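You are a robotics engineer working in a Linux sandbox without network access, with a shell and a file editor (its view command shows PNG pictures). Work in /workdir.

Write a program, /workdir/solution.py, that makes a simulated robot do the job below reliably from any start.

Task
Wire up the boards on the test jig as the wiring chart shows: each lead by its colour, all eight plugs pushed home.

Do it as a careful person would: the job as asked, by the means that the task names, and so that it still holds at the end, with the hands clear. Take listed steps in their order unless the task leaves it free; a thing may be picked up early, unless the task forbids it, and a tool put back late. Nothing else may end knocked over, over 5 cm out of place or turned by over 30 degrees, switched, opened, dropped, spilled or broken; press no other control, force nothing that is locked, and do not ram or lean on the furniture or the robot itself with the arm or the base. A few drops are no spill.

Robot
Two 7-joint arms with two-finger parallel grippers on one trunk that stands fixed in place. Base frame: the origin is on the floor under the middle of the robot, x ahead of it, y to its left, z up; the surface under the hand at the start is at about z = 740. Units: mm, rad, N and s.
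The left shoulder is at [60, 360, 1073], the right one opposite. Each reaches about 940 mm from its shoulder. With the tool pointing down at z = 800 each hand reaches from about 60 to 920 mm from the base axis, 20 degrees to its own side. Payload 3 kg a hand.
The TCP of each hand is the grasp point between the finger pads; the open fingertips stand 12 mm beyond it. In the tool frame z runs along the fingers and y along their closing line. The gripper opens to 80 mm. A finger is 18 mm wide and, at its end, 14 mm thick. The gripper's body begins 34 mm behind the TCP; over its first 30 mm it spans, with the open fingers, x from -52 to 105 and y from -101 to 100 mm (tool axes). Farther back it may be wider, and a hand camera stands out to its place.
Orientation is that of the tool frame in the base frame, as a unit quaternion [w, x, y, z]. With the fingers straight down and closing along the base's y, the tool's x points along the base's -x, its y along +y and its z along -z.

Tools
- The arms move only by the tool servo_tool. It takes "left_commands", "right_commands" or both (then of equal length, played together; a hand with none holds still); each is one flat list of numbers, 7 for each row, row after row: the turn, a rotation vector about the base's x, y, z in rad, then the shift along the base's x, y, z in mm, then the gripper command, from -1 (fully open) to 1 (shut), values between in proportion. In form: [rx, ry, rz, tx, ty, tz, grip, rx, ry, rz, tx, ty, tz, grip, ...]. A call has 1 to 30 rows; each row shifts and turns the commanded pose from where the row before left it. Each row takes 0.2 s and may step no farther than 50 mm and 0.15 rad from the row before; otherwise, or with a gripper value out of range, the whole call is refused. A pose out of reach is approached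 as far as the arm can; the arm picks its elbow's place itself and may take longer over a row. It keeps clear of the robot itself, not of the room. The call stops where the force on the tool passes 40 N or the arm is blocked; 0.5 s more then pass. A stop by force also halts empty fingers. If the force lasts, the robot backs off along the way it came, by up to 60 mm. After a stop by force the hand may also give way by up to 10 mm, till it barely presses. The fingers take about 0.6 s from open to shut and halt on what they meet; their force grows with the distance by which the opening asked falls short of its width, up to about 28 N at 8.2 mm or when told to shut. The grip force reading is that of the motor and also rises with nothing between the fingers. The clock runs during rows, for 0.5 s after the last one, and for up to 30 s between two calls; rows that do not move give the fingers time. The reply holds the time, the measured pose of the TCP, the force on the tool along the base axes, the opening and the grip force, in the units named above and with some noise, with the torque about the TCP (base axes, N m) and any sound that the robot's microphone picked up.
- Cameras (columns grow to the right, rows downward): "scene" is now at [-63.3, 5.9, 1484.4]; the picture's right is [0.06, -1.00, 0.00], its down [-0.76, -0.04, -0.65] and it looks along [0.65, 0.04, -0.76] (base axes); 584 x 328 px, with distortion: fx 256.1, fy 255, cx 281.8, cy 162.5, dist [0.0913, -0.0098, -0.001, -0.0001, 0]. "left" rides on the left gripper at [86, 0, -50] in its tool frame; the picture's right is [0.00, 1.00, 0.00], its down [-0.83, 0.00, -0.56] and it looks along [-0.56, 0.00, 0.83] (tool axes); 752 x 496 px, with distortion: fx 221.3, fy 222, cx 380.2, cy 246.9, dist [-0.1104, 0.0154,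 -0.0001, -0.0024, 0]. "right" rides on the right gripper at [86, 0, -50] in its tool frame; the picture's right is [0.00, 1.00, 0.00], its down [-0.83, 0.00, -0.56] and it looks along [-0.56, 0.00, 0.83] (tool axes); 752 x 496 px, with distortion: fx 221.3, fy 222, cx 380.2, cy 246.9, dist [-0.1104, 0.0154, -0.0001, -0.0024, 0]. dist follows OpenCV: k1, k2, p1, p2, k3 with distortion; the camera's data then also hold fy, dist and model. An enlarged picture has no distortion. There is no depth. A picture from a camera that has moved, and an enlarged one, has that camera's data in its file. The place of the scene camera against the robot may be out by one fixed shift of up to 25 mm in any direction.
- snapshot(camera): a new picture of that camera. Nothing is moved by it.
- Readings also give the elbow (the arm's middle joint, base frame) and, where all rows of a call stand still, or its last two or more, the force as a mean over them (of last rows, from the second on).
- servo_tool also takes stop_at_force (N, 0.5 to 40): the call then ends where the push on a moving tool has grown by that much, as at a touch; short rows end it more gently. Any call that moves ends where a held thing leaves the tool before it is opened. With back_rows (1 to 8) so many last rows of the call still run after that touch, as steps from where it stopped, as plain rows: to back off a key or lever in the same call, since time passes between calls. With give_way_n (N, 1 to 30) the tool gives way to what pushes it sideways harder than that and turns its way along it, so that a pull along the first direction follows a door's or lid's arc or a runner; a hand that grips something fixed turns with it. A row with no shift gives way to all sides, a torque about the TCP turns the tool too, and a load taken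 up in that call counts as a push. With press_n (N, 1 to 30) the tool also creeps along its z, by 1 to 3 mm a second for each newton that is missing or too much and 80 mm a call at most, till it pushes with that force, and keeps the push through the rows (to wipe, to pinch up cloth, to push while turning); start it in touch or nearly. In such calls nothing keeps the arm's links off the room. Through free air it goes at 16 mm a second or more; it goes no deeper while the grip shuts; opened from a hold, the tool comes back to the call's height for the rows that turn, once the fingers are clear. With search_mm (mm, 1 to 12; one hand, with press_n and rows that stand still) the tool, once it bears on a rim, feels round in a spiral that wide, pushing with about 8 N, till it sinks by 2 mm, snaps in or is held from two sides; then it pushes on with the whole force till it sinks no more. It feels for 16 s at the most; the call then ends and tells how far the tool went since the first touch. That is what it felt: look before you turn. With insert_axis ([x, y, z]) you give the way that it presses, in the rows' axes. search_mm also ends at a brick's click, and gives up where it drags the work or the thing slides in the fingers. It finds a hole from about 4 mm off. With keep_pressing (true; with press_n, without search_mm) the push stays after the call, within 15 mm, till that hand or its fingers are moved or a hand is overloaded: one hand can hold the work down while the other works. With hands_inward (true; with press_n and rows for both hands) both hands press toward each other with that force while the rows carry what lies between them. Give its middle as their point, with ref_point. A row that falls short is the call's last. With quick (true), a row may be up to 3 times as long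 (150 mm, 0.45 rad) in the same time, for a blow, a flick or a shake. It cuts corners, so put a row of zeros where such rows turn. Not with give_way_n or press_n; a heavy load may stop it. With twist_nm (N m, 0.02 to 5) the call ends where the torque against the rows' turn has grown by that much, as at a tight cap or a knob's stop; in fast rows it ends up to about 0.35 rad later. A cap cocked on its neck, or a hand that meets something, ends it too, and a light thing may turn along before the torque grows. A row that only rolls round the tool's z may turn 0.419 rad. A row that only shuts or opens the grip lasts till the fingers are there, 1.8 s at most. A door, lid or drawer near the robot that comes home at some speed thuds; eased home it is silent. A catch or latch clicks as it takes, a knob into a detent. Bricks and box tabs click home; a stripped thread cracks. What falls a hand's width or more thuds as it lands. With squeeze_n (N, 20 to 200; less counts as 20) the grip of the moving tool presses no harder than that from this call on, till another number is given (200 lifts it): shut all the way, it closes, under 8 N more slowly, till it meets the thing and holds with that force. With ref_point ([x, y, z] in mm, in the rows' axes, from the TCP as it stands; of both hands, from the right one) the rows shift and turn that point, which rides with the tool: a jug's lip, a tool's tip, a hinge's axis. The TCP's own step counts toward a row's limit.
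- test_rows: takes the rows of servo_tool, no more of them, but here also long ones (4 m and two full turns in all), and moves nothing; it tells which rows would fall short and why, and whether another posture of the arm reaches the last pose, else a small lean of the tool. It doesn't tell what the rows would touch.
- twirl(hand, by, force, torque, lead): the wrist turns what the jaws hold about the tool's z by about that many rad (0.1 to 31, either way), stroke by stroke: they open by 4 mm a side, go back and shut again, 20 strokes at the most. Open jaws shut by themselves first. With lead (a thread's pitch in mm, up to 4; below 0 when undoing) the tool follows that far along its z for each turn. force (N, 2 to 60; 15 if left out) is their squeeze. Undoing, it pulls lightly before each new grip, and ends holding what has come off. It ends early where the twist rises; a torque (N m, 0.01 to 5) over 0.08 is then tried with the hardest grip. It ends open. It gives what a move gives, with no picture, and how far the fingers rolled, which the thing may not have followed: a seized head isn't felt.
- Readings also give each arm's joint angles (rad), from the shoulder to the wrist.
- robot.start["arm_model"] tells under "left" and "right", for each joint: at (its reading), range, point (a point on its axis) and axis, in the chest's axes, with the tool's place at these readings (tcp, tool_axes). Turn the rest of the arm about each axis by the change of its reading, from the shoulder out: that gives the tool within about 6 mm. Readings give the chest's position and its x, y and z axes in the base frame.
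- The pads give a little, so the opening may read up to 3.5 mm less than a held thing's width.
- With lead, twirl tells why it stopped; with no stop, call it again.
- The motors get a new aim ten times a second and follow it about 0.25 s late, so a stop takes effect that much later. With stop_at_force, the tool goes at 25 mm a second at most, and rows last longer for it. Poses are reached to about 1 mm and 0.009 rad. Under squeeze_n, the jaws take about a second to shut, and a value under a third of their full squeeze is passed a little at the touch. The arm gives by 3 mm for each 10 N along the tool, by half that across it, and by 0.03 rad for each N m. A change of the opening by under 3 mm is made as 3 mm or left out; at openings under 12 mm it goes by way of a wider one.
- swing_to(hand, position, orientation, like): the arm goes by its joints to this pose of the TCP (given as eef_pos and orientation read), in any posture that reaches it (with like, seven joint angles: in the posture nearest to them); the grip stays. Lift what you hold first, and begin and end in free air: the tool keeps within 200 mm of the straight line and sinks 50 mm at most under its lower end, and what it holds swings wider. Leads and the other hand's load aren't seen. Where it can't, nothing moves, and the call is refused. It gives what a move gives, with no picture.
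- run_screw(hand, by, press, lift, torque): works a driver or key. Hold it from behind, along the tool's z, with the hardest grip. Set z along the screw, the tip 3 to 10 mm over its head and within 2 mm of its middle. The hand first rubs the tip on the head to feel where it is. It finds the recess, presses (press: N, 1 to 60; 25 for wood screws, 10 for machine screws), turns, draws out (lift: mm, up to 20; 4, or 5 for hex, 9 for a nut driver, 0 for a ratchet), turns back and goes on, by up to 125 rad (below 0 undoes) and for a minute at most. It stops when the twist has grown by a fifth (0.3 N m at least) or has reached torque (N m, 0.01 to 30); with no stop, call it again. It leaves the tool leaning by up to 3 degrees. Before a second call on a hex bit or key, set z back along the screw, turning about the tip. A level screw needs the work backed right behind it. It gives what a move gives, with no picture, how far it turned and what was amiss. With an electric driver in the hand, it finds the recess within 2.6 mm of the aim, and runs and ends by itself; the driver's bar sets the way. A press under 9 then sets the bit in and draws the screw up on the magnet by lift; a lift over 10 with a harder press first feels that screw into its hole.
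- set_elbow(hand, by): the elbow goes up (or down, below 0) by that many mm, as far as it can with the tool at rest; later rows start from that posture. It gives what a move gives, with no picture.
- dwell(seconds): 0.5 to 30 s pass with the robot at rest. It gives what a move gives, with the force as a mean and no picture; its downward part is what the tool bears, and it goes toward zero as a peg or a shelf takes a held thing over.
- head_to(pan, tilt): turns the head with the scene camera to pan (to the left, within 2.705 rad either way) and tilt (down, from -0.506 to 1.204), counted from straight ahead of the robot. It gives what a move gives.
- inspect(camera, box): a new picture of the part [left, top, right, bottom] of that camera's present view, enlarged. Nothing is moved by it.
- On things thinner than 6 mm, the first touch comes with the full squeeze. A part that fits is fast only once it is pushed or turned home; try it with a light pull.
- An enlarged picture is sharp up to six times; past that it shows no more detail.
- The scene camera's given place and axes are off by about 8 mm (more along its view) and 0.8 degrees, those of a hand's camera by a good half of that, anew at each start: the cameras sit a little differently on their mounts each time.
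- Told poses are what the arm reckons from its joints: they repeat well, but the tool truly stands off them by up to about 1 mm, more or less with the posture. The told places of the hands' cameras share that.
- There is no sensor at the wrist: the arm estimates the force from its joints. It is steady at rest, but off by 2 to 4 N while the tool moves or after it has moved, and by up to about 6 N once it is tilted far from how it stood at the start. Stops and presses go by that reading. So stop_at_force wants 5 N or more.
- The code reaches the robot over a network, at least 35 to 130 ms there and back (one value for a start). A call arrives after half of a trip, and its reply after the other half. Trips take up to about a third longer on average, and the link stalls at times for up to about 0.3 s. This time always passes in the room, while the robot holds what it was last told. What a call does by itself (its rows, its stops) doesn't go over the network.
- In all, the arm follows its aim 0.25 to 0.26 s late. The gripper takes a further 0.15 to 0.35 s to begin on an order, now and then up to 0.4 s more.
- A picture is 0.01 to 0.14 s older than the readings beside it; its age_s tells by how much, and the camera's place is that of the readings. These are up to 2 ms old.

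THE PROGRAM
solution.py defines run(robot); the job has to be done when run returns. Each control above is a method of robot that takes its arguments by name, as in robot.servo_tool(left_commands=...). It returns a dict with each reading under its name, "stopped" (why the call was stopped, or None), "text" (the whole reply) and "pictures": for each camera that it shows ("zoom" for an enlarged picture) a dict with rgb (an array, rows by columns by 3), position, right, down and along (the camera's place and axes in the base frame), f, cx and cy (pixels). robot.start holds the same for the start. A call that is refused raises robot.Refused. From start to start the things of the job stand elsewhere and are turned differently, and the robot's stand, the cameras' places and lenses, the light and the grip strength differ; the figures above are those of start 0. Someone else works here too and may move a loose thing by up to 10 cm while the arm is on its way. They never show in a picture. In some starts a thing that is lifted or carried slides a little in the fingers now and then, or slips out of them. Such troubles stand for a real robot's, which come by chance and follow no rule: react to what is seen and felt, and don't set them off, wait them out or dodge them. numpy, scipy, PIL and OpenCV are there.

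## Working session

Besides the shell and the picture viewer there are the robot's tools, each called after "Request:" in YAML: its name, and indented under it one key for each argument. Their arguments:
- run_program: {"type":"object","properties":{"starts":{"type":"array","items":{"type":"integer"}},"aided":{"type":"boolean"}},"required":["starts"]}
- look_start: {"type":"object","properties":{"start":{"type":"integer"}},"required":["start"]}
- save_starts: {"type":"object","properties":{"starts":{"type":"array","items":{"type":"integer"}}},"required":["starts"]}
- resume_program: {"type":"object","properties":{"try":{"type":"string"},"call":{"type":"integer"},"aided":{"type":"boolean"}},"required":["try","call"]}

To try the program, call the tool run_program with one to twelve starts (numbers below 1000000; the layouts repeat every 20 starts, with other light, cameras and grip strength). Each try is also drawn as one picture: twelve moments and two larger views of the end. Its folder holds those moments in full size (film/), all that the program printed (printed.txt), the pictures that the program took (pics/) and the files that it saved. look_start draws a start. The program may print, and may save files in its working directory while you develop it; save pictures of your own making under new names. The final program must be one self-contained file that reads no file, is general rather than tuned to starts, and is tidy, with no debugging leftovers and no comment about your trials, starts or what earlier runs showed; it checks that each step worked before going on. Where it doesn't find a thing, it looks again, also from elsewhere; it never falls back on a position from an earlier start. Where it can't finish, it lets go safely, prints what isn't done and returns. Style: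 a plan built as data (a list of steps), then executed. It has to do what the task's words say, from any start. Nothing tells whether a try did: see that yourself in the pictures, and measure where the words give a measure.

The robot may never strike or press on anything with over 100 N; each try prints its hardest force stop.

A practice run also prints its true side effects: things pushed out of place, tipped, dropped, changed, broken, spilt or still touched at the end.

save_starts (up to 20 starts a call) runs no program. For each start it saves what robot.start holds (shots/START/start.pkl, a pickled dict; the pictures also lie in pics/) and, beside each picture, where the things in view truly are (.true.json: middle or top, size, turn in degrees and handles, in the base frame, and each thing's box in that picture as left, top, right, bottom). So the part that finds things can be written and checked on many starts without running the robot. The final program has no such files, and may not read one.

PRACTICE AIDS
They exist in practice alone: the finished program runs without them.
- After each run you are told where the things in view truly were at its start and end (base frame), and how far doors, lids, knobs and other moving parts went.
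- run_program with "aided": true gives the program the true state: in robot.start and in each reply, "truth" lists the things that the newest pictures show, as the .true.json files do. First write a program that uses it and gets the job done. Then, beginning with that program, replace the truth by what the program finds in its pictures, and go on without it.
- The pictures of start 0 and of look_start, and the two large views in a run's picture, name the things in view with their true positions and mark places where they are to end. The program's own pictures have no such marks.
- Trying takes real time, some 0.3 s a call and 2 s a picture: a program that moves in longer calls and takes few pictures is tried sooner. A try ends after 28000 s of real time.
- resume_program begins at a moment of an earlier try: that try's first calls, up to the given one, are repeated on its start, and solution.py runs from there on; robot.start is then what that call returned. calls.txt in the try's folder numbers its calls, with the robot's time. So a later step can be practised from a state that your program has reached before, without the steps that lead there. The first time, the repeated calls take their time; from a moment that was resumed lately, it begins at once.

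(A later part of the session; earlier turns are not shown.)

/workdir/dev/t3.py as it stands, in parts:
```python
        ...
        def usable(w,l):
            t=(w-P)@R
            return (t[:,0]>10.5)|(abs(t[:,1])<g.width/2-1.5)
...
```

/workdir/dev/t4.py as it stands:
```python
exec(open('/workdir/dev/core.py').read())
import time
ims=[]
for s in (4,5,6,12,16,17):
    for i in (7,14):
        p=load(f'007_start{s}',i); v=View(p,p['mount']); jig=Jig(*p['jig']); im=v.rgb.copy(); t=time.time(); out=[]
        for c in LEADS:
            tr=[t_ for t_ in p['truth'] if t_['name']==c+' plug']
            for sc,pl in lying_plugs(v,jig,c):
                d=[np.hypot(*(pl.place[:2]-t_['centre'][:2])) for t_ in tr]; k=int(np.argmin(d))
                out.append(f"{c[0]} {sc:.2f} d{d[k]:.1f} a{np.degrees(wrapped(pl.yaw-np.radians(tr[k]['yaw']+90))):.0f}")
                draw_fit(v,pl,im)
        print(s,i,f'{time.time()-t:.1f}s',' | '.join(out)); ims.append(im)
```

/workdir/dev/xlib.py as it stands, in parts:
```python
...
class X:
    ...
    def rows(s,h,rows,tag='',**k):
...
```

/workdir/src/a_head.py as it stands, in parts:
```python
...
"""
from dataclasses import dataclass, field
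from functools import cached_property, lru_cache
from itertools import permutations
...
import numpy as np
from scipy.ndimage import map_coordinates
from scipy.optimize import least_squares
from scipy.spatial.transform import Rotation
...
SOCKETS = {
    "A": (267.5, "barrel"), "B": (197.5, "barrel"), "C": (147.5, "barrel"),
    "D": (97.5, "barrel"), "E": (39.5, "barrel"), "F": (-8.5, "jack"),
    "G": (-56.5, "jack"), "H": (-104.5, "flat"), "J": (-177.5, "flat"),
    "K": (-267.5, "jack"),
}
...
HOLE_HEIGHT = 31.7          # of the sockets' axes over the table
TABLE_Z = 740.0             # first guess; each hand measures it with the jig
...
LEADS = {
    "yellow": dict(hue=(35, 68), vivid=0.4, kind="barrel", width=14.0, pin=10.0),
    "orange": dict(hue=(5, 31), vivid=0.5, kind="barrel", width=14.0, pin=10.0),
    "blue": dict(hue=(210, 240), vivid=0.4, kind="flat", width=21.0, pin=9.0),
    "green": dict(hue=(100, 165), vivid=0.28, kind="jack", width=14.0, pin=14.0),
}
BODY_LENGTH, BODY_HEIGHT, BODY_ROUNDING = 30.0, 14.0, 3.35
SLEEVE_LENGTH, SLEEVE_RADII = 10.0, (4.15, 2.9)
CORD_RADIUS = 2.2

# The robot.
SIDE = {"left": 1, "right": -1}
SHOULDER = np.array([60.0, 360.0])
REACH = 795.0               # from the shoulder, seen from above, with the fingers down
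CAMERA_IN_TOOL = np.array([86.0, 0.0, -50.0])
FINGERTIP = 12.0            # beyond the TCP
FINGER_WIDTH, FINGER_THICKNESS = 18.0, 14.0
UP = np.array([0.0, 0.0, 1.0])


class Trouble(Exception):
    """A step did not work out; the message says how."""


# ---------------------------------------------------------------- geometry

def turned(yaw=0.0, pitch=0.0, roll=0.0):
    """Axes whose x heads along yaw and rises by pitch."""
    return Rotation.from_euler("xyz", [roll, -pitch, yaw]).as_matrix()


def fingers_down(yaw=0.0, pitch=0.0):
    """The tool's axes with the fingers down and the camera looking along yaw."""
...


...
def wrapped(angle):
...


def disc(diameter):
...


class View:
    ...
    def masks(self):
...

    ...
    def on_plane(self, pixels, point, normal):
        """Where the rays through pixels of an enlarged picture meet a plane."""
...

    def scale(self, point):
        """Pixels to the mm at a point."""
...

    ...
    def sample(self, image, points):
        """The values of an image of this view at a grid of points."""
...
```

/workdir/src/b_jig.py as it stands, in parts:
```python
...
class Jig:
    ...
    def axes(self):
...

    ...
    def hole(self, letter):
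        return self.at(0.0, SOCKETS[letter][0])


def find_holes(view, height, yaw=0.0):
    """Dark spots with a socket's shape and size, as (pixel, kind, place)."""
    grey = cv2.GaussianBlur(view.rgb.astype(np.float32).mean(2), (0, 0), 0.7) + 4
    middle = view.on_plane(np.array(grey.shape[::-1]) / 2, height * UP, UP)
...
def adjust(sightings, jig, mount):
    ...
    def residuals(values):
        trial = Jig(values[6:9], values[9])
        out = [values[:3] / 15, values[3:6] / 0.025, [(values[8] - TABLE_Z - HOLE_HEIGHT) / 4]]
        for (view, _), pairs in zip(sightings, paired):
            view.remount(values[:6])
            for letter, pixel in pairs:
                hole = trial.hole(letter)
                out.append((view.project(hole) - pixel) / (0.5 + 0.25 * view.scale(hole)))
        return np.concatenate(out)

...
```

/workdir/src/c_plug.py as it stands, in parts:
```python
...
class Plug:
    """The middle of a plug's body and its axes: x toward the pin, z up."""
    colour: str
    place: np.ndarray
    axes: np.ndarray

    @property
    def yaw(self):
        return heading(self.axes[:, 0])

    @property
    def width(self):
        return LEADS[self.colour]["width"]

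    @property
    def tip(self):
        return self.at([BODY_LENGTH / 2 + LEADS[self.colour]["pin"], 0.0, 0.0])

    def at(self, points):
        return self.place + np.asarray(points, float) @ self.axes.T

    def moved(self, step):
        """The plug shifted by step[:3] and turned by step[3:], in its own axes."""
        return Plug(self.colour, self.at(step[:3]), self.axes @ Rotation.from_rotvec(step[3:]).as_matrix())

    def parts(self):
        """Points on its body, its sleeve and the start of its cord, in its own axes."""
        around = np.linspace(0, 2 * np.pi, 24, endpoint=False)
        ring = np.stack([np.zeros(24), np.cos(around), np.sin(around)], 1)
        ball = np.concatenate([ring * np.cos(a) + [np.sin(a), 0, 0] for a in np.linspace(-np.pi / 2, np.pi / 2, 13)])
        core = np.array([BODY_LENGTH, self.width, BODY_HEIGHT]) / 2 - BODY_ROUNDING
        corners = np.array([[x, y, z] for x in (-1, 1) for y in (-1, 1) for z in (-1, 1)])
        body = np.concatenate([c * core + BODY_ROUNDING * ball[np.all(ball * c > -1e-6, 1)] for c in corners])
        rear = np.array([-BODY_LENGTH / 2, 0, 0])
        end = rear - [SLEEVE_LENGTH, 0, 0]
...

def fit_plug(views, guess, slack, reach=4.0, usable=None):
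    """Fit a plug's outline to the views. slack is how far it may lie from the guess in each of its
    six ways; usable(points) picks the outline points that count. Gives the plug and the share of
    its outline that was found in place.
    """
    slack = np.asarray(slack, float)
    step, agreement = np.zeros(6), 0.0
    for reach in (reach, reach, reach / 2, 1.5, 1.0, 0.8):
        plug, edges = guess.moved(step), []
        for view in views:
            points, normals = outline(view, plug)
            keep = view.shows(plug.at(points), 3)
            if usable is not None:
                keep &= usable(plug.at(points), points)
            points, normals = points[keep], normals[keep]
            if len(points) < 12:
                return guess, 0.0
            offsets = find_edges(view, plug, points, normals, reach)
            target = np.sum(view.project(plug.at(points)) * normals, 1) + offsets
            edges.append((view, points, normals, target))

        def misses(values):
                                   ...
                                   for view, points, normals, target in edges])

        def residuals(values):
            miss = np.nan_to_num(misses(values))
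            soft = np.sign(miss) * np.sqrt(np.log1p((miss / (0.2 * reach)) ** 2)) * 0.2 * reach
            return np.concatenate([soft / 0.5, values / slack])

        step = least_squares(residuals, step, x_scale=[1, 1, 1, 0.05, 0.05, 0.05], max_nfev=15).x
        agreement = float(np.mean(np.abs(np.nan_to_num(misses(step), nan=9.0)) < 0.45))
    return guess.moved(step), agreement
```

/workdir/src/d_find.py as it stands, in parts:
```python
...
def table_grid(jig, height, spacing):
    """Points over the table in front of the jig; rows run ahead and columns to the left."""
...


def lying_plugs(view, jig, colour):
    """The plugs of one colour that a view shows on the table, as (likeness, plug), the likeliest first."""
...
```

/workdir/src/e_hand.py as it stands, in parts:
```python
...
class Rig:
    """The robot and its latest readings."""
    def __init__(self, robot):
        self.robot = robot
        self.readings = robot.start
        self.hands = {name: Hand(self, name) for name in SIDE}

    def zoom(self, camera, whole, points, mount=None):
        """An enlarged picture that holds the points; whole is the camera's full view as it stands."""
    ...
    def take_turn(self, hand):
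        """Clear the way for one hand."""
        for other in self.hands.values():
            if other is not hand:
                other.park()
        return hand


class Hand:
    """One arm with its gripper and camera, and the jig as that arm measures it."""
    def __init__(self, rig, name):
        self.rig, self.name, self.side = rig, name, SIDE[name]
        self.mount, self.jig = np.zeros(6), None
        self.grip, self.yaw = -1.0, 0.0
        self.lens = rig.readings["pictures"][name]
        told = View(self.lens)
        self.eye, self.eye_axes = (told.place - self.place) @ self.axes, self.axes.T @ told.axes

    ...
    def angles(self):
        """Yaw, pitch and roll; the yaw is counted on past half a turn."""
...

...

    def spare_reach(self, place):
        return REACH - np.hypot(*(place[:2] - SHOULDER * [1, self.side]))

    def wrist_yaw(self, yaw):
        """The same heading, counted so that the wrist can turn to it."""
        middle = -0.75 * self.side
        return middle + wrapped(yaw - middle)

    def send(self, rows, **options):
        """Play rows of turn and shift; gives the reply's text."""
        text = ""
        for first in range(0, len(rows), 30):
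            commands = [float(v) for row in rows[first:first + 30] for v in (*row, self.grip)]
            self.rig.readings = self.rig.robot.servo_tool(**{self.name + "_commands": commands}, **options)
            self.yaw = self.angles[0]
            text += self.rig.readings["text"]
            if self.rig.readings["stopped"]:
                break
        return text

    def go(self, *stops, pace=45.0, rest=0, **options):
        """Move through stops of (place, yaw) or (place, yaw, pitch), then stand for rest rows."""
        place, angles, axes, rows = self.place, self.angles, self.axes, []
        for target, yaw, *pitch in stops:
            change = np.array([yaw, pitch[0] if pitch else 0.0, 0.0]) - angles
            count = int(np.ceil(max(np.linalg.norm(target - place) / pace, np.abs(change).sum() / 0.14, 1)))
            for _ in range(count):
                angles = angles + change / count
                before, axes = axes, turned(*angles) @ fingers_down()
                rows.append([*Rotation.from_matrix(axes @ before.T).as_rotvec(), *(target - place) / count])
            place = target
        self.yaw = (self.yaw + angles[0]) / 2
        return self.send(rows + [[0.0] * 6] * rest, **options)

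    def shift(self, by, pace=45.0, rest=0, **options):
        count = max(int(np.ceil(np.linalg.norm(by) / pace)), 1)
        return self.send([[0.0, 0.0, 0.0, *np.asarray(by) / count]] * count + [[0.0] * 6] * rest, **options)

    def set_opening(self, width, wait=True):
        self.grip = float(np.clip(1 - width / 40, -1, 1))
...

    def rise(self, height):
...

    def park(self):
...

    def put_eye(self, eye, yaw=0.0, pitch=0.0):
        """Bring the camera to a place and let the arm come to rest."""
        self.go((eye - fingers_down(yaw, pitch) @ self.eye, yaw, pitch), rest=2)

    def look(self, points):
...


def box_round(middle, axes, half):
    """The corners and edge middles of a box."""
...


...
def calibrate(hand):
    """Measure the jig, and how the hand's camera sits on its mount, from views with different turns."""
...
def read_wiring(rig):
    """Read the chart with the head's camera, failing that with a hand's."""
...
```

View /workdir/dev/sheet.png

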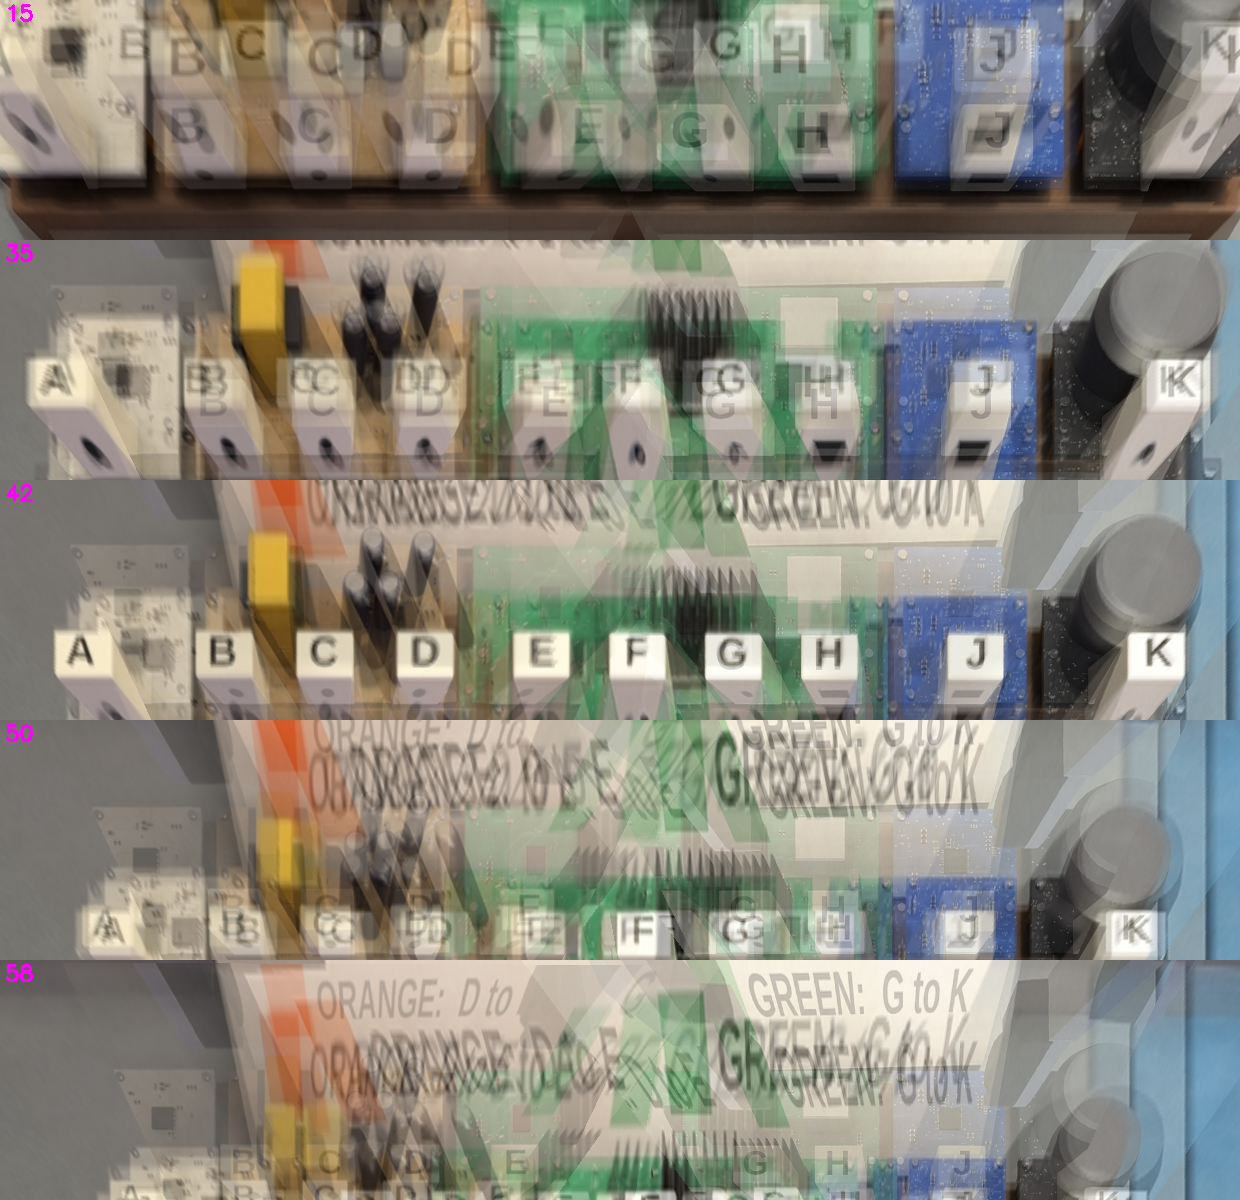

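```bash
cd /workdir; python3 - <<'E'
s=open('src/a_head.py').read()
s=s.replace('''CORD_RADIUS = 2.2
''','''CORD_RADIUS, CORD_LENGTH = 2.2, 330.0
''')
s=s.replace('''CAMERA_IN_TOOL = np.array([86.0, 0.0, -50.0])
''','''WRIST_RANGE = 2.7           # either way from the middle of its range
''')
s=s.replace('''UP = np.array([0.0, 0.0, 1.0])
''','''UP = np.array([0.0, 0.0, 1.0])

# Handling. A grip is the TCP's place along the plug and over its axis; the high grips
# keep the fingertips over cords that lie flat, and the tail grips serve to pull a plug clear.
BODY_GRIPS = [(-2.0, 7.0), (-6.0, 7.0), (2.5, 7.0), (-2.0, 10.0), (-6.0, 10.0), (2.5, 10.0)]
TAIL_GRIPS = [(-14.0, 7.0), (-25.0, 7.0), (-14.0, 10.0), (-25.0, 10.0), (-35.0, 6.5), (-45.0, 6.5)]
FINGER_GAP = 3.5            # on each side of a plug, before the fingers shut
CARRY_HEIGHT = 58.0         # of the TCP over the table
MOST_PITCH = 0.22           # of the tool, near the table and the jig
TOUCH_FORCE, SEATING_FORCE = 14.0, 29.0
HOME_GAP = 1.2              # at most, between a plug's body and its socket's face
MOST_ATTEMPTS = 7           # for each socket
''')
s=s.replace("from dataclasses import dataclass, field\n","from collections import Counter\nfrom dataclasses import dataclass, field\n").replace("from scipy.ndimage import map_coordinates\n","")
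open('src/a_head.py','w').write(s)

s=open('src/c_plug.py').read()
s=s.replace('''    @property
    def width(self):''','''    @property
    def pitch(self):
        return float(np.arcsin(self.axes[2, 0]))

    @property
    def width(self):''')
s=s.replace('''    @property
    def tip(self):
        return self.at([BODY_LENGTH / 2 + LEADS[self.colour]["pin"], 0.0, 0.0])
''','''    @property
    def pin(self):
        return LEADS[self.colour]["pin"]

    @property
    def tip(self):
        return self.at([BODY_LENGTH / 2 + self.pin, 0.0, 0.0])
''')
s=s.replace('''        return Plug(self.colour, self.at(step[:3]), self.axes @ Rotation.from_rotvec(step[3:]).as_matrix())
''','''        return Plug(self.colour, self.at(step[:3]), self.axes @ Rotation.from_rotvec(step[3:]).as_matrix())

    def within(self, frame):
        """The plug as told in a frame that has a place and axes."""
        return Plug(self.colour, (self.place - frame.place) @ frame.axes, frame.axes.T @ self.axes)

    def out_of(self, frame):
        return Plug(self.colour, frame.place + frame.axes @ self.place, frame.axes @ self.axes)
''')
s=s.replace('''        agreement = float(np.mean(np.abs(np.nan_to_num(misses(step), nan=9.0)) < 0.45))
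    return guess.moved(step), agreement
''','''        tolerance = 0.35 + 0.7 / views[0].scale(plug.place)
        agreement = float(np.mean(np.abs(np.nan_to_num(misses(step), nan=9.0)) < tolerance))
    return guess.moved(step), agreement


def best_fit(views, guesses, slack, usable=None):
    """The best of the fits from several guesses; a good one ends the search."""
    fits = []
    for guess in guesses:
        fits.append(fit_plug(views, guess, slack, usable))
        if fits[-1][1] > 0.85:
            break
    return max(fits, key=lambda fit: fit[1])
''')
s=s.replace("def fit_plug(views, guess, slack, reach=4.0, usable=None):","def fit_plug(views, guess, slack, usable=None):")
s=s.replace("for reach in (reach, reach, reach / 2, 1.5, 1.0, 0.8):","for reach in (4.0, 4.0, 2.0, 1.5, 1.0, 0.8):")
s=s.replace("keep &= usable(plug.at(points), points)","keep &= usable(plug.at(points))")
open('src/c_plug.py','w').write(s)

s=open('src/b_jig.py').read()
s=s.replace('''        return self.at(0.0, SOCKETS[letter][0])
''','''        return self.at(0.0, SOCKETS[letter][0])

    def seated(self, letter, colour):
        """A plug as it sits when it is home."""
        return Plug(colour, self.at(-BODY_LENGTH / 2, SOCKETS[letter][0]), self.axes)
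''')
s=s.replace("(values[8] - TABLE_Z - HOLE_HEIGHT) / 4]","(values[8] - TABLE_Z - HOLE_HEIGHT) / 1.5]")
open('src/b_jig.py','w').write(s)

s=open('src/d_find.py').read()
s+='''def shows_colour(view, plug):
    """The share of a plug's body at which a view has the plug's colour."""
    along, across = np.meshgrid(np.linspace(-13, 7, 11), np.linspace(-4, 4, 5))
    points = plug.at(np.stack([along, across, np.zeros_like(along)], -1))
    return float(view.sample(view.masks[plug.colour].astype(np.float32), points).mean())


def obstacles(views, jig, plug):
    """The points round a plug, in its axes, that the jig or other cords and plugs take up.

    A point counts as taken where every view shows a lead at it, and two agree on the colour.
    """
    local = np.stack(np.meshgrid(np.arange(-57.0, 15.0), np.arange(-38.0, 39.0), np.arange(-5.0, 36.0)), -1)
    local = local.reshape(-1, local.shape[2], 3)
    points = plug.at(local)
    votes, covered = dict.fromkeys(LEADS, 0), True
    for view in views:
        thinning = disc(1.4 * view.scale(plug.place))
        anything = cv2.erode(np.minimum(sum(view.masks.values()), 1).astype(np.float32), thinning)
        covered &= view.sample(anything, points) > 0.5
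        for colour, mask in view.masks.items():
            votes[colour] += view.sample(mask.astype(np.float32), points) > 0.5
    votes[plug.colour] *= np.abs(local[..., 1]) > np.where(local[..., 0] < -25, 9, plug.width / 2 + 2)
    ahead, _, up = np.moveaxis(jig.local(points), -1, 0)
    return local[covered & (np.max(list(votes.values()), 0) >= 2) | (ahead > np.where(up < -10, -11, -1))]


def crowding(taken, plug, grip):
    """How much of the room that the fingers need for a grip is taken, in cubic mm."""
    along, lift = grip
    over_tips = taken[:, 2] - (lift - FINGERTIP)
    return int(np.sum((np.abs(taken[:, 0] - along) < FINGER_WIDTH / 2 + 1) & (over_tips > 1)
                      & (np.abs(taken[:, 1]) < plug.width / 2 + FINGER_GAP + FINGER_THICKNESS + 0.15 * over_tips)))


'''
open('src/d_find.py','w').write(s)

s=open('src/e_hand.py').read()
s=s.replace('''        self.hands = {name: Hand(self, name) for name in SIDE}
''','''        self.hands = {name: Hand(self, name) for name in SIDE}
        self.active = self.hands["left"]
''')
s=s.replace('''                other.park()
        return hand''','''                other.park()
        self.active = hand
        return hand''')
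s=s.replace('''        self.grip, self.yaw = -1.0, 0.0
''','''        self.grip, self.yaw, self.held = -1.0, 0.0, None
''')
s=s.replace('''    def spare_reach(self, place):
        return REACH - np.hypot(*(place[:2] - SHOULDER * [1, self.side]))

    def wrist_yaw(self, yaw):
        """The same heading, counted so that the wrist can turn to it."""
        middle = -0.75 * self.side
        return middle + wrapped(yaw - middle)
''','''    @property
    def stopped(self):
        return self.rig.readings["stopped"]

    @property
    def shoulder(self):
        return np.array([SHOULDER[0], SHOULDER[1] * self.side])

    def spare_reach(self, place):
        return REACH - np.linalg.norm(place[..., :2] - self.shoulder, axis=-1)

    def wrist_yaw(self, yaw):
        """The same heading, counted from the middle of the wrist's range."""
        middle = -0.9 * self.side
        return middle + wrapped(yaw - middle)

    def ease(self, plug):
        """How well the hand gets at a plug; below zero it doesn't."""
        spare_turn = WRIST_RANGE - abs(self.wrist_yaw(plug.yaw) + 0.9 * self.side)
        return min(self.spare_reach(plug.place), 400 * spare_turn)
''')
s=s.replace('''            if self.rig.readings["stopped"]:
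                break''','''            if self.stopped:
                break''')
s=s.replace('''        """Move through stops of (place, yaw) or (place, yaw, pitch), then stand for rest rows."""''','''        """Move freely through stops of (place, yaw) or (place, yaw, pitch), then stand for rest rows."""''')
s=s.replace('''        return self.send(rows + [[0.0] * 6] * rest, **options)

    def shift(self, by, pace=45.0, rest=0, **options):
''','''        self.send(rows + [[0.0] * 6] * rest, **options)
        if self.stopped:
            raise Trouble(f"the {self.name} hand was stopped: {self.stopped}")

    def shift(self, by, pace=45.0, rest=0, **options):
        """Move along a line on which the hand may meet something; gives the reply's text."""
''')
s=s.replace('''        """Bring the camera to a place and let the arm come to rest."""
        self.go((eye - fingers_down(yaw, pitch) @ self.eye, yaw, pitch), rest=2)
''','''        """Bring the camera to a place, or as near as the arm reaches, and let it come to rest."""
        place = eye - fingers_down(yaw, pitch) @ self.eye
        place[:2] += (place[:2] - self.shoulder) * min(self.spare_reach(place), 0.0) / REACH
        self.go((place, yaw, pitch), rest=2)
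''')
open('src/e_hand.py','w').write(s)
E
cat > src/f_handle.py <<'E'
# ---------------------------------------------------------------- handling a plug

def look_from_both_sides(hand, plug):
    hand.set_opening(80, wait=False)
    jig, views = hand.jig, []
    for side in (1, -1):
        ahead, left, up = jig.local(plug.place + turned(plug.yaw) @ [-25.0, 65.0 * side, 125.0])
        hand.put_eye(jig.at(min(ahead, -55.0), left, up), jig.yaw)
        views.append(hand.look(box_round(plug.at([-15.0, 0.0, 0.0]), plug.axes, [55, 45, 15])))
    return views


def measure_lying(hand, plug):
    """A plug on the table as it lies now, and the views that show it."""
    views = look_from_both_sides(hand, plug)
    guesses = [found for _, found in lying_plugs(views[-1], hand.jig, plug.colour)
               if np.linalg.norm(found.place - plug.place) < 20] + [plug]
    raised = [guesses[0].moved([0, 0, up, 0, dip, 0]) for up, dip in ((5, 0), (4, 0.2), (4, -0.2), (10, 0))]
    plug, agreement = best_fit(views, guesses + raised, [5, 5, 4, 0.2, 0.2, 0.2])
    if agreement < 0.45:
        raise Trouble(f"the {plug.colour} plug is not where it was seen")
    return plug, views


def measure_socketed(hand, letter, colour):
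    """The plug whose pin is in a socket (None if there is none), and the views that show it."""
    seated = hand.jig.seated(letter, colour)
    views = look_from_both_sides(hand, seated)
    guesses = [seated.moved([-out, 0, 0, 0, 0, 0]) for out in (0, 4, 8, 12)]
    plug, agreement = best_fit(views, guesses, [5, 2, 2, 0.1, 0.1, 0.1])
    return (plug if agreement > 0.45 and in_socket(hand.jig, plug, letter) else None), views


def in_socket(jig, plug, letter):
    depth, left, up = jig.local(plug.tip)
    return depth > 0.5 and np.hypot(left - SOCKETS[letter][0], up) < 4


def hover(hand, plug, views):
    """Stand over a plug, ready to take it. Gives the plug, looked at once more, and what is in the way."""
    hand.set_opening(plug.width + 2 * FINGER_GAP, wait=False)
    over = np.append(plug.place[:2], hand.jig.table + CARRY_HEIGHT + 8)
    hand.go((over, hand.wrist_yaw(plug.yaw)), rest=2)
    view = hand.look(box_round(plug.at([-15.0, 0.0, 0.0]), plug.axes, [45, 40, 15]))
    again, agreement = fit_plug([view], plug, [3, 3, 0.5, 0.02, 0.02, 0.1])
    if agreement < 0.35 or np.linalg.norm(again.place - plug.place) > 3:
        raise Trouble(f"the {plug.colour} plug has moved")
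    plug, _ = fit_plug(views + [view], plug, [3, 3, 3, 0.2, 0.2, 0.2])
    return again.moved([0, 0, plug.place[2] - again.place[2], 0, 0, 0]), obstacles(views + [view], hand.jig, plug)


def freest(grips, taken, plug):
    """The first of the grips that has room, else the one with the most; and whether it has room."""
    grip = min(grips, key=lambda grip: max(crowding(taken, plug, grip), 12))
    return grip, crowding(taken, plug, grip) <= 12


def take(hand, plug, grip):
    """Come down round a plug and shut the fingers on it."""
    along, lift = grip
    yaw, pitch = hand.wrist_yaw(plug.yaw), float(np.clip(plug.pitch, -MOST_PITCH, MOST_PITCH))
    pitch *= abs(pitch) > 0.06
    place = plug.at([along, 0.0, 0.0]) + turned(yaw, pitch)[:, 2] * lift
    place[2] = max(place[2], hand.jig.table + FINGERTIP + 1.2 + FINGER_WIDTH / 2 * abs(pitch))
    hand.go((np.append(place[:2], hand.jig.table + CARRY_HEIGHT), yaw, pitch))
    hand.go((place + 14 * UP, yaw, pitch), stop_at_force=TOUCH_FORCE - 3)
    hand.shift(place - hand.place, rest=1, stop_at_force=TOUCH_FORCE - 3)
    if hand.place[2] > place[2] + 3.5:
        raise Trouble(f"the fingers met something over the {plug.colour} plug")
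    hand.set_opening(0)
    least = plug.width - 3 if along > -BODY_LENGTH / 2 else 1.0
    if not least < hand.opening < plug.width + 1.2:
        raise Trouble(f"the fingers did not shut on the {plug.colour} plug alone")
    hand.held = Plug(plug.colour, plug.place, turned(hand.angles[0], plug.pitch)).within(hand)
    hand.held.place[1] = 0.0


def release(hand):
    """Open the fingers a little and lift them away."""
    if hand.grip > 0.9:
        hand.set_opening(hand.opening + 2 * FINGER_GAP + 1)
    hand.held = None
    hand.rise(hand.jig.table + CARRY_HEIGHT + 20)


def carry(hand, place, yaw):
    """Lift the held plug over the others and bring the TCP over a place."""
    height = hand.jig.table + CARRY_HEIGHT
    hand.go((np.append(hand.place[:2], height), *hand.angles[:2]), (np.append(place[:2], height), yaw),
            stop_at_force=TOUCH_FORCE)


def put_down(hand):
    """Lay the held plug on the table, clear of the jig, and let go of it."""
    jig = hand.jig
    overhang = jig.local(hand.held.out_of(hand).tip)[0] + 30
    if overhang > 0:
        hand.shift(-overhang * jig.axes[:, 0], stop_at_force=TOUCH_FORCE)
    drop = min(hand.held.out_of(hand).place[2] - BODY_HEIGHT / 2, hand.place[2] - FINGERTIP - 1) - jig.table
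    hand.shift(-(drop - 0.5) * UP, stop_at_force=TOUCH_FORCE - 4)
    release(hand)


def sight_held(hand, also):
    """See how the plug sits in the fingers, in a picture that holds some other points too."""
    guess = hand.held.out_of(hand)
    if hand.opening < guess.width - 3:
        raise Trouble(f"the {guess.colour} plug has slipped from the fingers")
    view = hand.look(np.vstack([box_round(guess.place, guess.axes, [30, 16, 12]), also]))

    def beside_fingers(points):
        local = (points - hand.place) @ hand.axes
        return (local[:, 0] > FINGER_WIDTH / 2 + 1.5) | (np.abs(local[:, 1]) < guess.width / 2 - 1.5)

    guesses = [guess.moved([along, 0, up, 0, dip, 0])
               for dip in (0, 0.25, -0.25, 0.5, -0.5) for along, up in ((0, 0), (-5, 0), (5, 0), (0, -4))]
    plug, agreement = best_fit([view], guesses, [6, 1, 5, 0.01, 0.2, 0.01], beside_fingers)
    if agreement < 0.55:
        raise Trouble(f"the {guess.colour} plug was not made out in the fingers")
    hand.held = plug.within(hand)
    return view


def aim(hand, tip):
    """The stop at which the held plug lies along the sockets' axis with its tip at a place."""
    pitch = hand.angles[1] - hand.held.out_of(hand).pitch
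    if abs(pitch) > MOST_PITCH + 0.05:
        raise Trouble(f"the {hand.held.colour} plug sits askew in the fingers")
    return tip - fingers_down(hand.jig.yaw, pitch) @ hand.held.tip, hand.jig.yaw, pitch


def sight_hole(hand, letter):
    """Hold the plug some way before its socket, and see both in one picture. Gives the hole's place."""
    jig, hole = hand.jig, hand.jig.hole(letter)
    hand.go(aim(hand, hole - 26 * jig.axes[:, 0]), rest=2, stop_at_force=TOUCH_FORCE)
    view = sight_held(hand, box_round(hole, jig.axes, [1, 18, 14]))
    seen = [view.on_plane(pixel, hole, jig.axes[:, 0]) for pixel, _, _ in find_holes(view, hole[2], jig.yaw)]
    return min((place for place in seen if np.linalg.norm(place - hole) < 3.5),
               key=lambda place: np.linalg.norm(place - hole), default=hole)


def line_up(hand, hole):
    """Bring the plug's tip just before a hole."""
    forward = hand.jig.axes[:, 0]
    hand.go(aim(hand, hole - 13 * forward), rest=1, stop_at_force=TOUCH_FORCE)
    sight_held(hand, [hole])
    for standoff in (8.0, 3.5):
        hand.go(aim(hand, hole - standoff * forward), rest=1)
    if (hand.held.place @ fingers_down())[0] < FINGER_WIDTH / 2 - BODY_LENGTH / 2 + 0.8:
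        raise Trouble(f"the {hand.held.colour} plug sits too far back in the fingers")


def push(hand):
    """Push the held plug along its axis; True if it went in and was pressed home."""
    jig, forward = hand.jig, hand.jig.axes[:, 0]

    def still_out():
        return hand.held.pin - jig.local(hand.held.out_of(hand).tip)[0]

    heard = hand.shift((still_out() + 4) * forward, pace=3.0, stop_at_force=TOUCH_FORCE)
    if "snap" not in heard and still_out() > hand.held.pin - 2.2:
        return False
    heard += hand.shift((still_out() + 11) * forward, pace=3.0, stop_at_force=SEATING_FORCE)
    return "snap" in heard or still_out() < HOME_GAP


def insert(hand, letter):
    """Carry the held plug to its socket and push it home."""
    jig = hand.jig
    carry(hand, jig.hole(letter) - 55 * jig.axes[:, 0], jig.yaw)
    for left, up in ((0, 0), (0, 0), (0, 1.2), (0, -1.2), (1.2, 0), (-1.2, 0)):
        line_up(hand, sight_hole(hand, letter) + jig.axes @ [0.0, left, up])
        if push(hand):
            return
        hand.shift(-15 * jig.axes[:, 0], stop_at_force=TOUCH_FORCE)
    raise Trouble(f"the {hand.held.colour} plug did not go into {letter}")


E
cat > src/g_plan.py <<'E'
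# ---------------------------------------------------------------- the plan

@dataclass
class Job:
    """What is to be done and how far it has got."""
    rig: Rig
    colours: dict = field(default_factory=dict)         # the colour that belongs in each socket
    pressed: set = field(default_factory=set)           # sockets whose plug was pressed home
    checked: set = field(default_factory=set)           # of those, seen to be home since anything moved
    attempts: Counter = field(default_factory=Counter)
    set_aside: Counter = field(default_factory=Counter)


@dataclass
class Bench:
    """What a survey found: the plugs in sockets and those on the table, by the socket they belong in."""
    jig: Jig
    socketed: dict
    loose: dict
    clutter: np.ndarray


@dataclass
class Step:
    """An action gives True if it has left the leads as they were."""
    action: object
    hand: Hand
    letter: str = None
    plug: Plug = None
    spot: np.ndarray = None


def survey(job):
    """Look over the table from above, and from other places while a plug is missing."""
    hand = job.rig.active
    jig, views, found = hand.jig, [], {colour: [] for colour in LEADS}
    hand.set_opening(80, wait=False)
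    for ahead, left, up in ((-200, 30, 300), (-170, 200, 230), (-170, -130, 230), (-260, 0, 200)):
        hand.put_eye(jig.at(ahead, left * hand.side, up), jig.yaw, -0.25)
        for middle in (175, -175):
            views.append(hand.look(box_round(jig.at(-150, middle, -20), jig.axes, [150, 225, 12])))
            for colour in LEADS:
                found[colour] += lying_plugs(views[-1], jig, colour)
        socketed = {letter: jig.seated(letter, colour) for letter, colour in job.colours.items()}
        socketed = {letter: plug for letter, plug in socketed.items()
                    if max(shows_colour(view, plug.moved([-4, 0, 0, 0, 0, 0])) for view in views) > 0.7}
        loose = {}
        for colour in LEADS:
            letters = [letter for letter in SOCKETS if job.colours.get(letter) == colour and letter not in socketed]
            plugs = []
            for _, plug in sorted(found[colour], key=lambda pair: -pair[0]):
                if all(np.linalg.norm(plug.place - other.place) > 13 for other in plugs):
                    plugs.append(plug)
            loose.update(zip(letters, sorted(plugs[:len(letters)], key=lambda plug: -jig.local(plug.place)[1])))
        if len(socketed) + len(loose) == len(job.colours):
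            break
    grid = table_grid(jig, CORD_RADIUS, 3.0)
    covered = sum(view.sample(sum(view.masks.values()).astype(np.float32), grid) for view in views[:2])
    return Bench(jig, socketed, loose, grid[covered > 0.5])


def cord_path(first, second):
    """How a cord is likely to lie between two plugs, seen from above."""
    share = np.linspace(0, 1, 50)[:, None]
    weights = np.hstack([(1 - share) ** 3, 3 * share * (1 - share) ** 2, 3 * share ** 2 * (1 - share), share ** 3])
    for bulge in range(40, 300, 10):
        path = weights @ [plug.at([-25.0 - back, 0.0, 0.0])[:2]
                          for plug, back in ((first, 0), (first, bulge), (second, bulge), (second, 0))]
        if np.linalg.norm(np.diff(path, axis=0), axis=1).sum() > CORD_LENGTH:
            break
    return path


def nearness(places, points, width):
    """For each place, 1 where it lies on one of the points, falling to 0 beyond width."""
    gaps = np.linalg.norm(np.asarray(places)[..., None, :2] - points[:, :2], axis=-1)
    return np.exp(-(gaps.min(-1, initial=np.inf) / width) ** 2)


def laid_cords(job, bench, done, but):
    """The likely paths of the cords, but for one colour, that have an end in a socket once some are done."""
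    paths = [np.empty((0, 2))]
    for colour in set(LEADS) - {but}:
        letters = [letter for letter in job.colours if job.colours[letter] == colour]
        ends = [bench.jig.seated(letter, colour) if letter in done else bench.loose.get(letter) for letter in letters]
        if done.intersection(letters) and all(end is not None for end in ends):
            paths.append(cord_path(*ends))
    return np.concatenate(paths)


def choose_order(job, bench, letters):
    """The order in which the fewest plugs come to lie under a cord before their turn."""
    def cost(letter, done):
        plug = bench.loose[letter]
        seated = bench.jig.seated(letter, plug.colour)
        mates = [other for name, other in bench.loose.items() if other.colour == plug.colour and name not in done]
        span = max(np.linalg.norm(mate.place - seated.place) for mate in mates if mate is not plug or len(mates) == 1)
        dragging = (len(mates) > 1) * max(span / CORD_LENGTH - 0.7, 0.0) * 2
        waiting = len(letters) - len(done.intersection(letters))
        return (nearness(plug.place, cords(done, plug.colour), 32) + dragging
                + waiting * (0.05 * job.attempts[letter] + 0.001 * (hand_for(job, seated, plug) is not job.rig.active)))

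    @lru_cache(maxsize=None)
    def cords(done, but):
        return laid_cords(job, bench, done, but)

    @lru_cache(maxsize=None)
    def cheapest(done):
        choices = [(cost(letter, done) + cheapest(done | {letter})[0], (letter,) + cheapest(done | {letter})[1])
                   for letter in letters if letter not in done]
        return min(choices, default=(0.0, ()))

    return cheapest(frozenset(bench.socketed))[1]


def hand_for(job, *plugs):
    return max(job.rig.hands.values(), key=lambda hand: min(hand.ease(plug) for plug in plugs))


def free_spot(job, bench, letter, cords):
    """A place for a plug to wait: near where it lies, in both hands' reach as needed, clear of leads and cords."""
    jig, plug = bench.jig, bench.loose[letter]
    spots = np.array([jig.at(ahead, left, BODY_HEIGHT / 2 - HOLE_HEIGHT)
                      for ahead in range(-220, -59, 10) for left in range(-320, 321, 10)])
    hands = hand_for(job, plug), hand_for(job, jig.seated(letter, plug.colour))
    cost = (nearness(spots, cords, 40) + nearness(spots, bench.clutter, 25)
            + np.linalg.norm(spots - plug.place, axis=1) / 400 + np.linalg.norm(spots - jig.hole(letter), axis=1) / 1000
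            + 10 * sum(hand.spare_reach(spots) < 15 for hand in hands))
    return spots[cost.argmin()]


def make_plan(job, bench):
    """The steps from the bench as it is to the finished job."""
    jig = bench.jig
    order = choose_order(job, bench, [letter for letter in bench.loose if job.attempts[letter] < MOST_ATTEMPTS])
    clearing, plugging, states = [], [], [frozenset(bench.socketed)]
    for letter in order:
        plug = bench.loose[letter]
        seated = jig.seated(letter, plug.colour)
        hand = hand_for(job, seated, plug)
        cords = [laid_cords(job, bench, done, plug.colour) for done in states]
        endangered = nearness(plug.place, cords[-1], 32) > 0.55 > nearness(plug.place, cords[0], 32)
        if min(hand.ease(plug), hand.ease(seated)) < 0 or endangered and not job.set_aside[letter]:
            spot = free_spot(job, bench, letter, np.concatenate(cords))
            clearing.append(Step(move_aside, hand_for(job, plug), letter, plug, spot))
        plugging.append(Step(plug_in, hand, letter, plug))
        states.append(states[-1] | {letter})
    checks = [Step(make_sure, hand_for(job, jig.seated(letter, colour)), letter)
              for letter, colour in sorted(job.colours.items()) if letter in states[-1]]
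    unpressed = [step for step in checks if step.letter in bench.socketed and step.letter not in job.pressed
                 and job.attempts[step.letter] < MOST_ATTEMPTS]
    return unpressed + clearing + plugging + checks


# ---------------------------------------------------------------- the steps

def pull_clear(hand, plug, taken):
    """Draw a plug backward from under or beside what crowds it."""
    take(hand, plug, freest(TAIL_GRIPS, taken, plug)[0])
    room = hand.jig.local(plug.place)[0] + 255
    hand.shift(3 * UP)
    hand.shift(-np.clip(room, 15, 60) * turned(plug.yaw)[:, 0], stop_at_force=TOUCH_FORCE)
    hand.shift(-2 * UP, stop_at_force=TOUCH_FORCE)
    release(hand)


def pick_up(job, step):
    """Take a loose plug by its body. If there is no room for that, pull it clear and give False."""
    job.checked.clear()
    plug, taken = hover(step.hand, *measure_lying(step.hand, step.plug))
    grip, has_room = freest(BODY_GRIPS, taken, plug)
    if not has_room and job.attempts[step.letter] % 3:
        pull_clear(step.hand, plug, taken)
        return False
    take(step.hand, plug, grip)
    return True


def move_aside(job, step):
    job.attempts[step.letter] += 1
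    job.set_aside[step.letter] += 1
    if pick_up(job, step):
        carry(step.hand, step.spot, step.hand.jig.yaw)
        put_down(step.hand)
    return False


def plug_in(job, step):
    job.attempts[step.letter] += 1
    job.pressed.discard(step.letter)
    if pick_up(job, step):
        insert(step.hand, step.letter)
        job.pressed.add(step.letter)
        release(step.hand)
    return False


def make_sure(job, step):
    """See that a plug is home; press it once more if it stands out or was never pressed."""
    hand, letter = step.hand, step.letter
    plug, views = measure_socketed(hand, letter, job.colours[letter])
    if plug is not None and letter in job.pressed and -hand.jig.local(plug.place)[0] < BODY_LENGTH / 2 + HOME_GAP:
        job.checked.add(letter)
        return True
    if job.attempts[letter] >= MOST_ATTEMPTS:
        return True
    job.attempts[letter] += 1
    job.pressed.discard(letter)
    job.checked.clear()
    if plug is None:
        raise Trouble(f"no plug was made out in {letter}")
    plug, taken = hover(hand, plug, views)
    take(hand, plug, freest(BODY_GRIPS[:2], taken, plug)[0])
    if not push(hand):
        raise Trouble(f"the {plug.colour} plug did not go home in {letter}")
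    job.pressed.add(letter)
    release(hand)
    return False


def measure_jig(job, step):
    calibrate(step.hand)
    return True


def learn_wiring(job, step):
    job.colours = {letter: colour for colour, letters in read_wiring(job.rig).items() for letter in letters}
    return True


def let_go(hand):
    """Leave whatever the hand holds in its socket or on the table, and rise."""
    if hand.jig is None:
        return
    if hand.held is not None and hand.opening > 1:
        plug = hand.held.out_of(hand)
        if not any(in_socket(hand.jig, plug, letter) and hand.jig.local(plug.tip)[0] > 3 for letter in SOCKETS):
            put_down(hand)
    release(hand)


def execute(job, plan):
    """Take the steps until one has moved a lead or failed; True if the plan was seen through."""
    for step in plan:
        try:
            job.rig.take_turn(step.hand)
            if not step.action(job, step):
                return False
        except (Trouble, job.rig.robot.Refused) as trouble:
            print(f"Taking stock again: {trouble}")
            let_go(step.hand)
            return False
    return True


def run(robot):
    job = Job(Rig(robot))
    left, right = job.rig.hands.values()
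    preparation = [Step(measure_jig, left), Step(measure_jig, right), Step(learn_wiring, right)]
    try:
        if any(execute(job, preparation) for _ in range(3)):
            while not execute(job, make_plan(job, survey(job))):
                pass
    except (Trouble, robot.Refused) as trouble:
        print(f"Stopping: {trouble}")
    for hand in (left, right):
        let_go(hand)
        hand.park()
    undone = [f"{colour} in {letter}" for letter, colour in job.colours.items() if letter not in job.checked]
    if not job.colours:
        print("Not done: no lead is plugged in.")
    elif undone:
        print("Not done: " + ", ".join(undone))
    else:
        print("All eight plugs are home.")
E
cat > dev/dbg.py <<'E'


# ---- development only
import pickle as _pk, time as _tm, sys as _sys
np.set_printoptions(precision=1, suppress=True, linewidth=200)
_N=[0]; _LOG=open('log.txt','w'); _SUM=[]
def _p(*a):
    print(*a,file=_LOG,flush=True)
_print=print
def print(*a,**k):
    if 'file' in k: return _print(*a,**k)
    _print(*a); _p('##',*a)
def _pl(p): return f'{p.colour} {p.place} y{np.degrees(p.yaw):.0f} p{np.degrees(p.pitch):.0f}' if p is not None else None
def _wrap():
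    oz=Rig.zoom
    def zoom(self,camera,whole,points,mount=None):
        v=oz(self,camera,whole,points,mount); _N[0]+=1
        f=_sys._getframe(1); tag=f.f_back.f_code.co_name if f.f_code.co_name=='look' else f.f_code.co_name
        p=dict(v.picture); p['png']=cv2.imencode('.png',p.pop('rgb'))[1]
        p.update(cam=camera,tag=tag,mount=mount,truth=self.robot.last_truth,state={k:x for k,x in self.readings.items() if k not in('pictures','text','truth','arm_model')},
                 jig=None if camera=='scene' or self.hands[camera].jig is None else (self.hands[camera].jig.middle,self.hands[camera].jig.yaw))
        _pk.dump(p,open(f'p{_N[0]:03d}.pkl','wb')); _p(f'  [pic {_N[0]} {camera} {tag} call {self.robot.calls} t {self.readings["clock"]}]')
        return v
    Rig.zoom=zoom
    G=globals()
    def hook(name,after=None,before=None):
        f=G[name]
        def g(*a,**k):
            if before: before(*a,**k)
            out=f(*a,**k)
            if after: after(out,*a,**k)
            return out
        g.__name__=name; G[name]=g
    hook('best_fit',lambda o,*a,**k:_p('    fit',_pl(o[0]),f'{o[1]:.2f}'))
    hook('hover',lambda o,h,p,v:_p('    hover',_pl(o[0]),[crowding(o[1],o[0],g) for g in BODY_GRIPS+TAIL_GRIPS]))
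    hook('take',lambda o,h,p,g:_p('    took',g,h.place,h.opening))
    hook('sight_held',lambda o,h,a:_p('    held',h.held.place@fingers_down(),f'pitch {np.degrees(h.held.out_of(h).pitch-h.angles[1]):.1f}'))
    hook('sight_hole',lambda o,h,l:_p('    hole off',o-h.jig.hole(l)))
    hook('line_up',lambda o,h,hole:_p('    lined up',(h.held.out_of(h).tip-hole)@h.jig.axes))
    hook('push',lambda o,h:(_p('    push',o,h.jig.local(h.held.out_of(h).tip)),o or _SUM.append('miss')))
    hook('measure_socketed',lambda o,h,l,c:_p('    socket',l,None if o[0] is None else h.jig.local(o[0].place)-[-15,SOCKETS[l][0],0]))
    hook('calibrate',lambda o,h:_p('    jig',h.jig,h.mount[:3],np.degrees(h.mount[3:])))
    hook('survey',lambda b,j:_p('  survey',''.join(b.socketed),{l:(b.jig.local(p.place)[:2].round().tolist(),round(np.degrees(p.yaw))) for l,p in b.loose.items()}))
    hook('make_plan',lambda o,j,b:_p('  plan',' '.join(s.action.__name__[:2]+s.letter+s.hand.name[0] for s in o)))
    for n,c in (('plug_in',''),('move_aside','~'),('make_sure','?')):
        hook(n,before=lambda j,s,n=n,c=c:(_p('STEP',n,s.letter,s.hand.name,_pl(s.plug),s.spot,'call',j.rig.robot.calls),_SUM.append(c+s.letter)))
    hook('pull_clear',before=lambda *a:(_p('    PULL'),_SUM.append('pull')))
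_wrap()
class _Spy:
    def __init__(s,r): s.r=r; s.start=r.start; s.Refused=r.Refused; s.last_truth=None; s.calls=0; s.t=0
    def __getattr__(s,n):
        f=getattr(s.r,n)
        def g(**k):
            out=f(**k); s.calls+=1
            if out.get('truth'): s.last_truth=out['truth']
            if n=='servo_tool':
                s.t=out['clock']
                h='left' if 'left_commands' in k else 'right'
                ex=[l[:110] for l in out['text'].split('\n') if l and not l.startswith(('left','right','chest','head','clock','truth'))]
                if ex or out['stopped']: _p('  [call',s.calls,h,out[h+'_eef_pos'],'F',out[h+'_force'],'open',out[h+'_opening'],ex,']')
            return out
        return g
_run=run
def run(robot):
    s=_Spy(robot)
    try: _run(s)
    finally: print(' '.join(_SUM),'| t',s.t,'pics',_N[0])
E
cd dev; ./mk.sh dev/dbg.py; cd ..; python3 dev/t4.py | cut -c1-200 | head -12
```

```text
built
4 7 3.1s y 1.87 d2.1 a-0 | y 1.85 d3.1 a1 | o 1.88 d2.1 a-1 | o 1.67 d3.4 a-1 | b 1.62 d2.9 a-4 | b 1.55 d2.7 a-0 | g 1.65 d3.4 a-1 | g 1.52 d2.4 a-0
4 14 2.5s y 1.97 d0.5 a2 | y 1.87 d0.5 a3 | o 1.96 d0.6 a1 | o 1.88 d0.3 a0 | b 1.78 d0.6 a-0 | b 1.65 d1.6 a-3 | g 1.72 d1.3 a-1 | g 1.69 d1.8 a-1
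5 7 2.9s y 1.81 d1.0 a0 | y 1.80 d0.7 a-0 | o 1.97 d1.0 a0 | o 1.92 d0.7 a-0 | o 1.02 d17.3 a-162 | b 1.76 d1.2 a-1 | b 1.51 d1.8 a-2 | g 1.62 d1.7 a0 | g 1.61 d1.6 a-1
5 14 2.8s y 1.94 d1.6 a1 | y 1.90 d2.3 a-0 | o 1.87 d2.2 a0 | o 1.85 d1.8 a0 | b 1.93 d0.8 a-0 | b 1.84 d1.6 a0 | g 1.69 d2.8 a1 | g 1.28 d4.2 a-4
6 7 2.7s y 1.83 d0.9 a1 | y 1.65 d1.4 a1 | o 1.96 d1.4 a1 | o 1.95 d0.7 a1 | o 1.03 d19.0 a164 | b 1.53 d2.0 a-2 | b 1.46 d1.7 a0 | g 1.64 d1.1 a1 | g 1.53 d2.7 a-4
6 14 2.9s y 1.78 d5.2 a2 | y 1.64 d6.3 a2 | o 1.85 d3.3 a1 | o 1.63 d5.1 a3 | b 1.40 d1.7 a1 | b 1.31 d1.7 a-0 | g 1.88 d2.6 a-1 | g 1.68 d2.8 a-1
12 7 2.6s y 1.95 d0.2 a1 | y 1.65 d1.5 a1 | o 1.96 d1.3 a1 | o 1.92 d1.0 a0 | o 1.01 d17.3 a161 | o 0.94 d18.1 a164 | b 1.70 d1.7 a0 | b 1.51 d3.0 a-2 | g 1.92 d2.3 a-2 | g 1.42 d4.1 a-7
12 14 2.6s y 1.81 d1.5 a1 | y 1.78 d0.6 a0 | o 1.91 d0.8 a-0 | o 1.86 d0.8 a3 | o 0.97 d20.4 a160 | b 1.62 d0.7 a1 | b 1.50 d1.8 a-2 | g 1.67 d2.8 a-2
16 7 2.9s y 1.68 d0.2 a0 | y 1.57 d0.2 a0 | y 1.00 d34.0 a-178 | o 1.87 d0.6 a-0 | o 1.77 d1.0 a0 | b 1.40 d1.3 a-1 | b 1.31 d1.0 a-0 | g 1.52 d1.5 a-0
16 14 3.0s y 1.84 d1.2 a-0 | y 1.72 d1.4 a0 | o 1.96 d1.0 a2 | o 1.92 d0.8 a1 | b 1.91 d0.6 a1 | b 1.80 d0.6 a0 | g 1.83 d2.4 a-1 | g 1.58 d2.6 a-0
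17 7 2.8s y 1.92 d1.1 a0 | y 1.89 d1.1 a1 | o 1.72 d1.3 a-0 | o 1.63 d1.8 a-0 | b 1.77 d2.2 a2 | b 1.75 d2.4 a-1 | g 1.72 d2.9 a-1 | g 1.62 d2.7 a-1
17 14 2.9s y 1.93 d1.5 a0 | y 1.77 d1.6 a1 | o 1.92 d1.3 a1 | o 1.92 d1.1 a-0 | o 0.99 d18.8 a-163 | b 1.87 d0.8 a1 | b 1.83 d0.6 a0 | g 1.64 d2.0 a-0 | g 1.56 d1.5 a1
```

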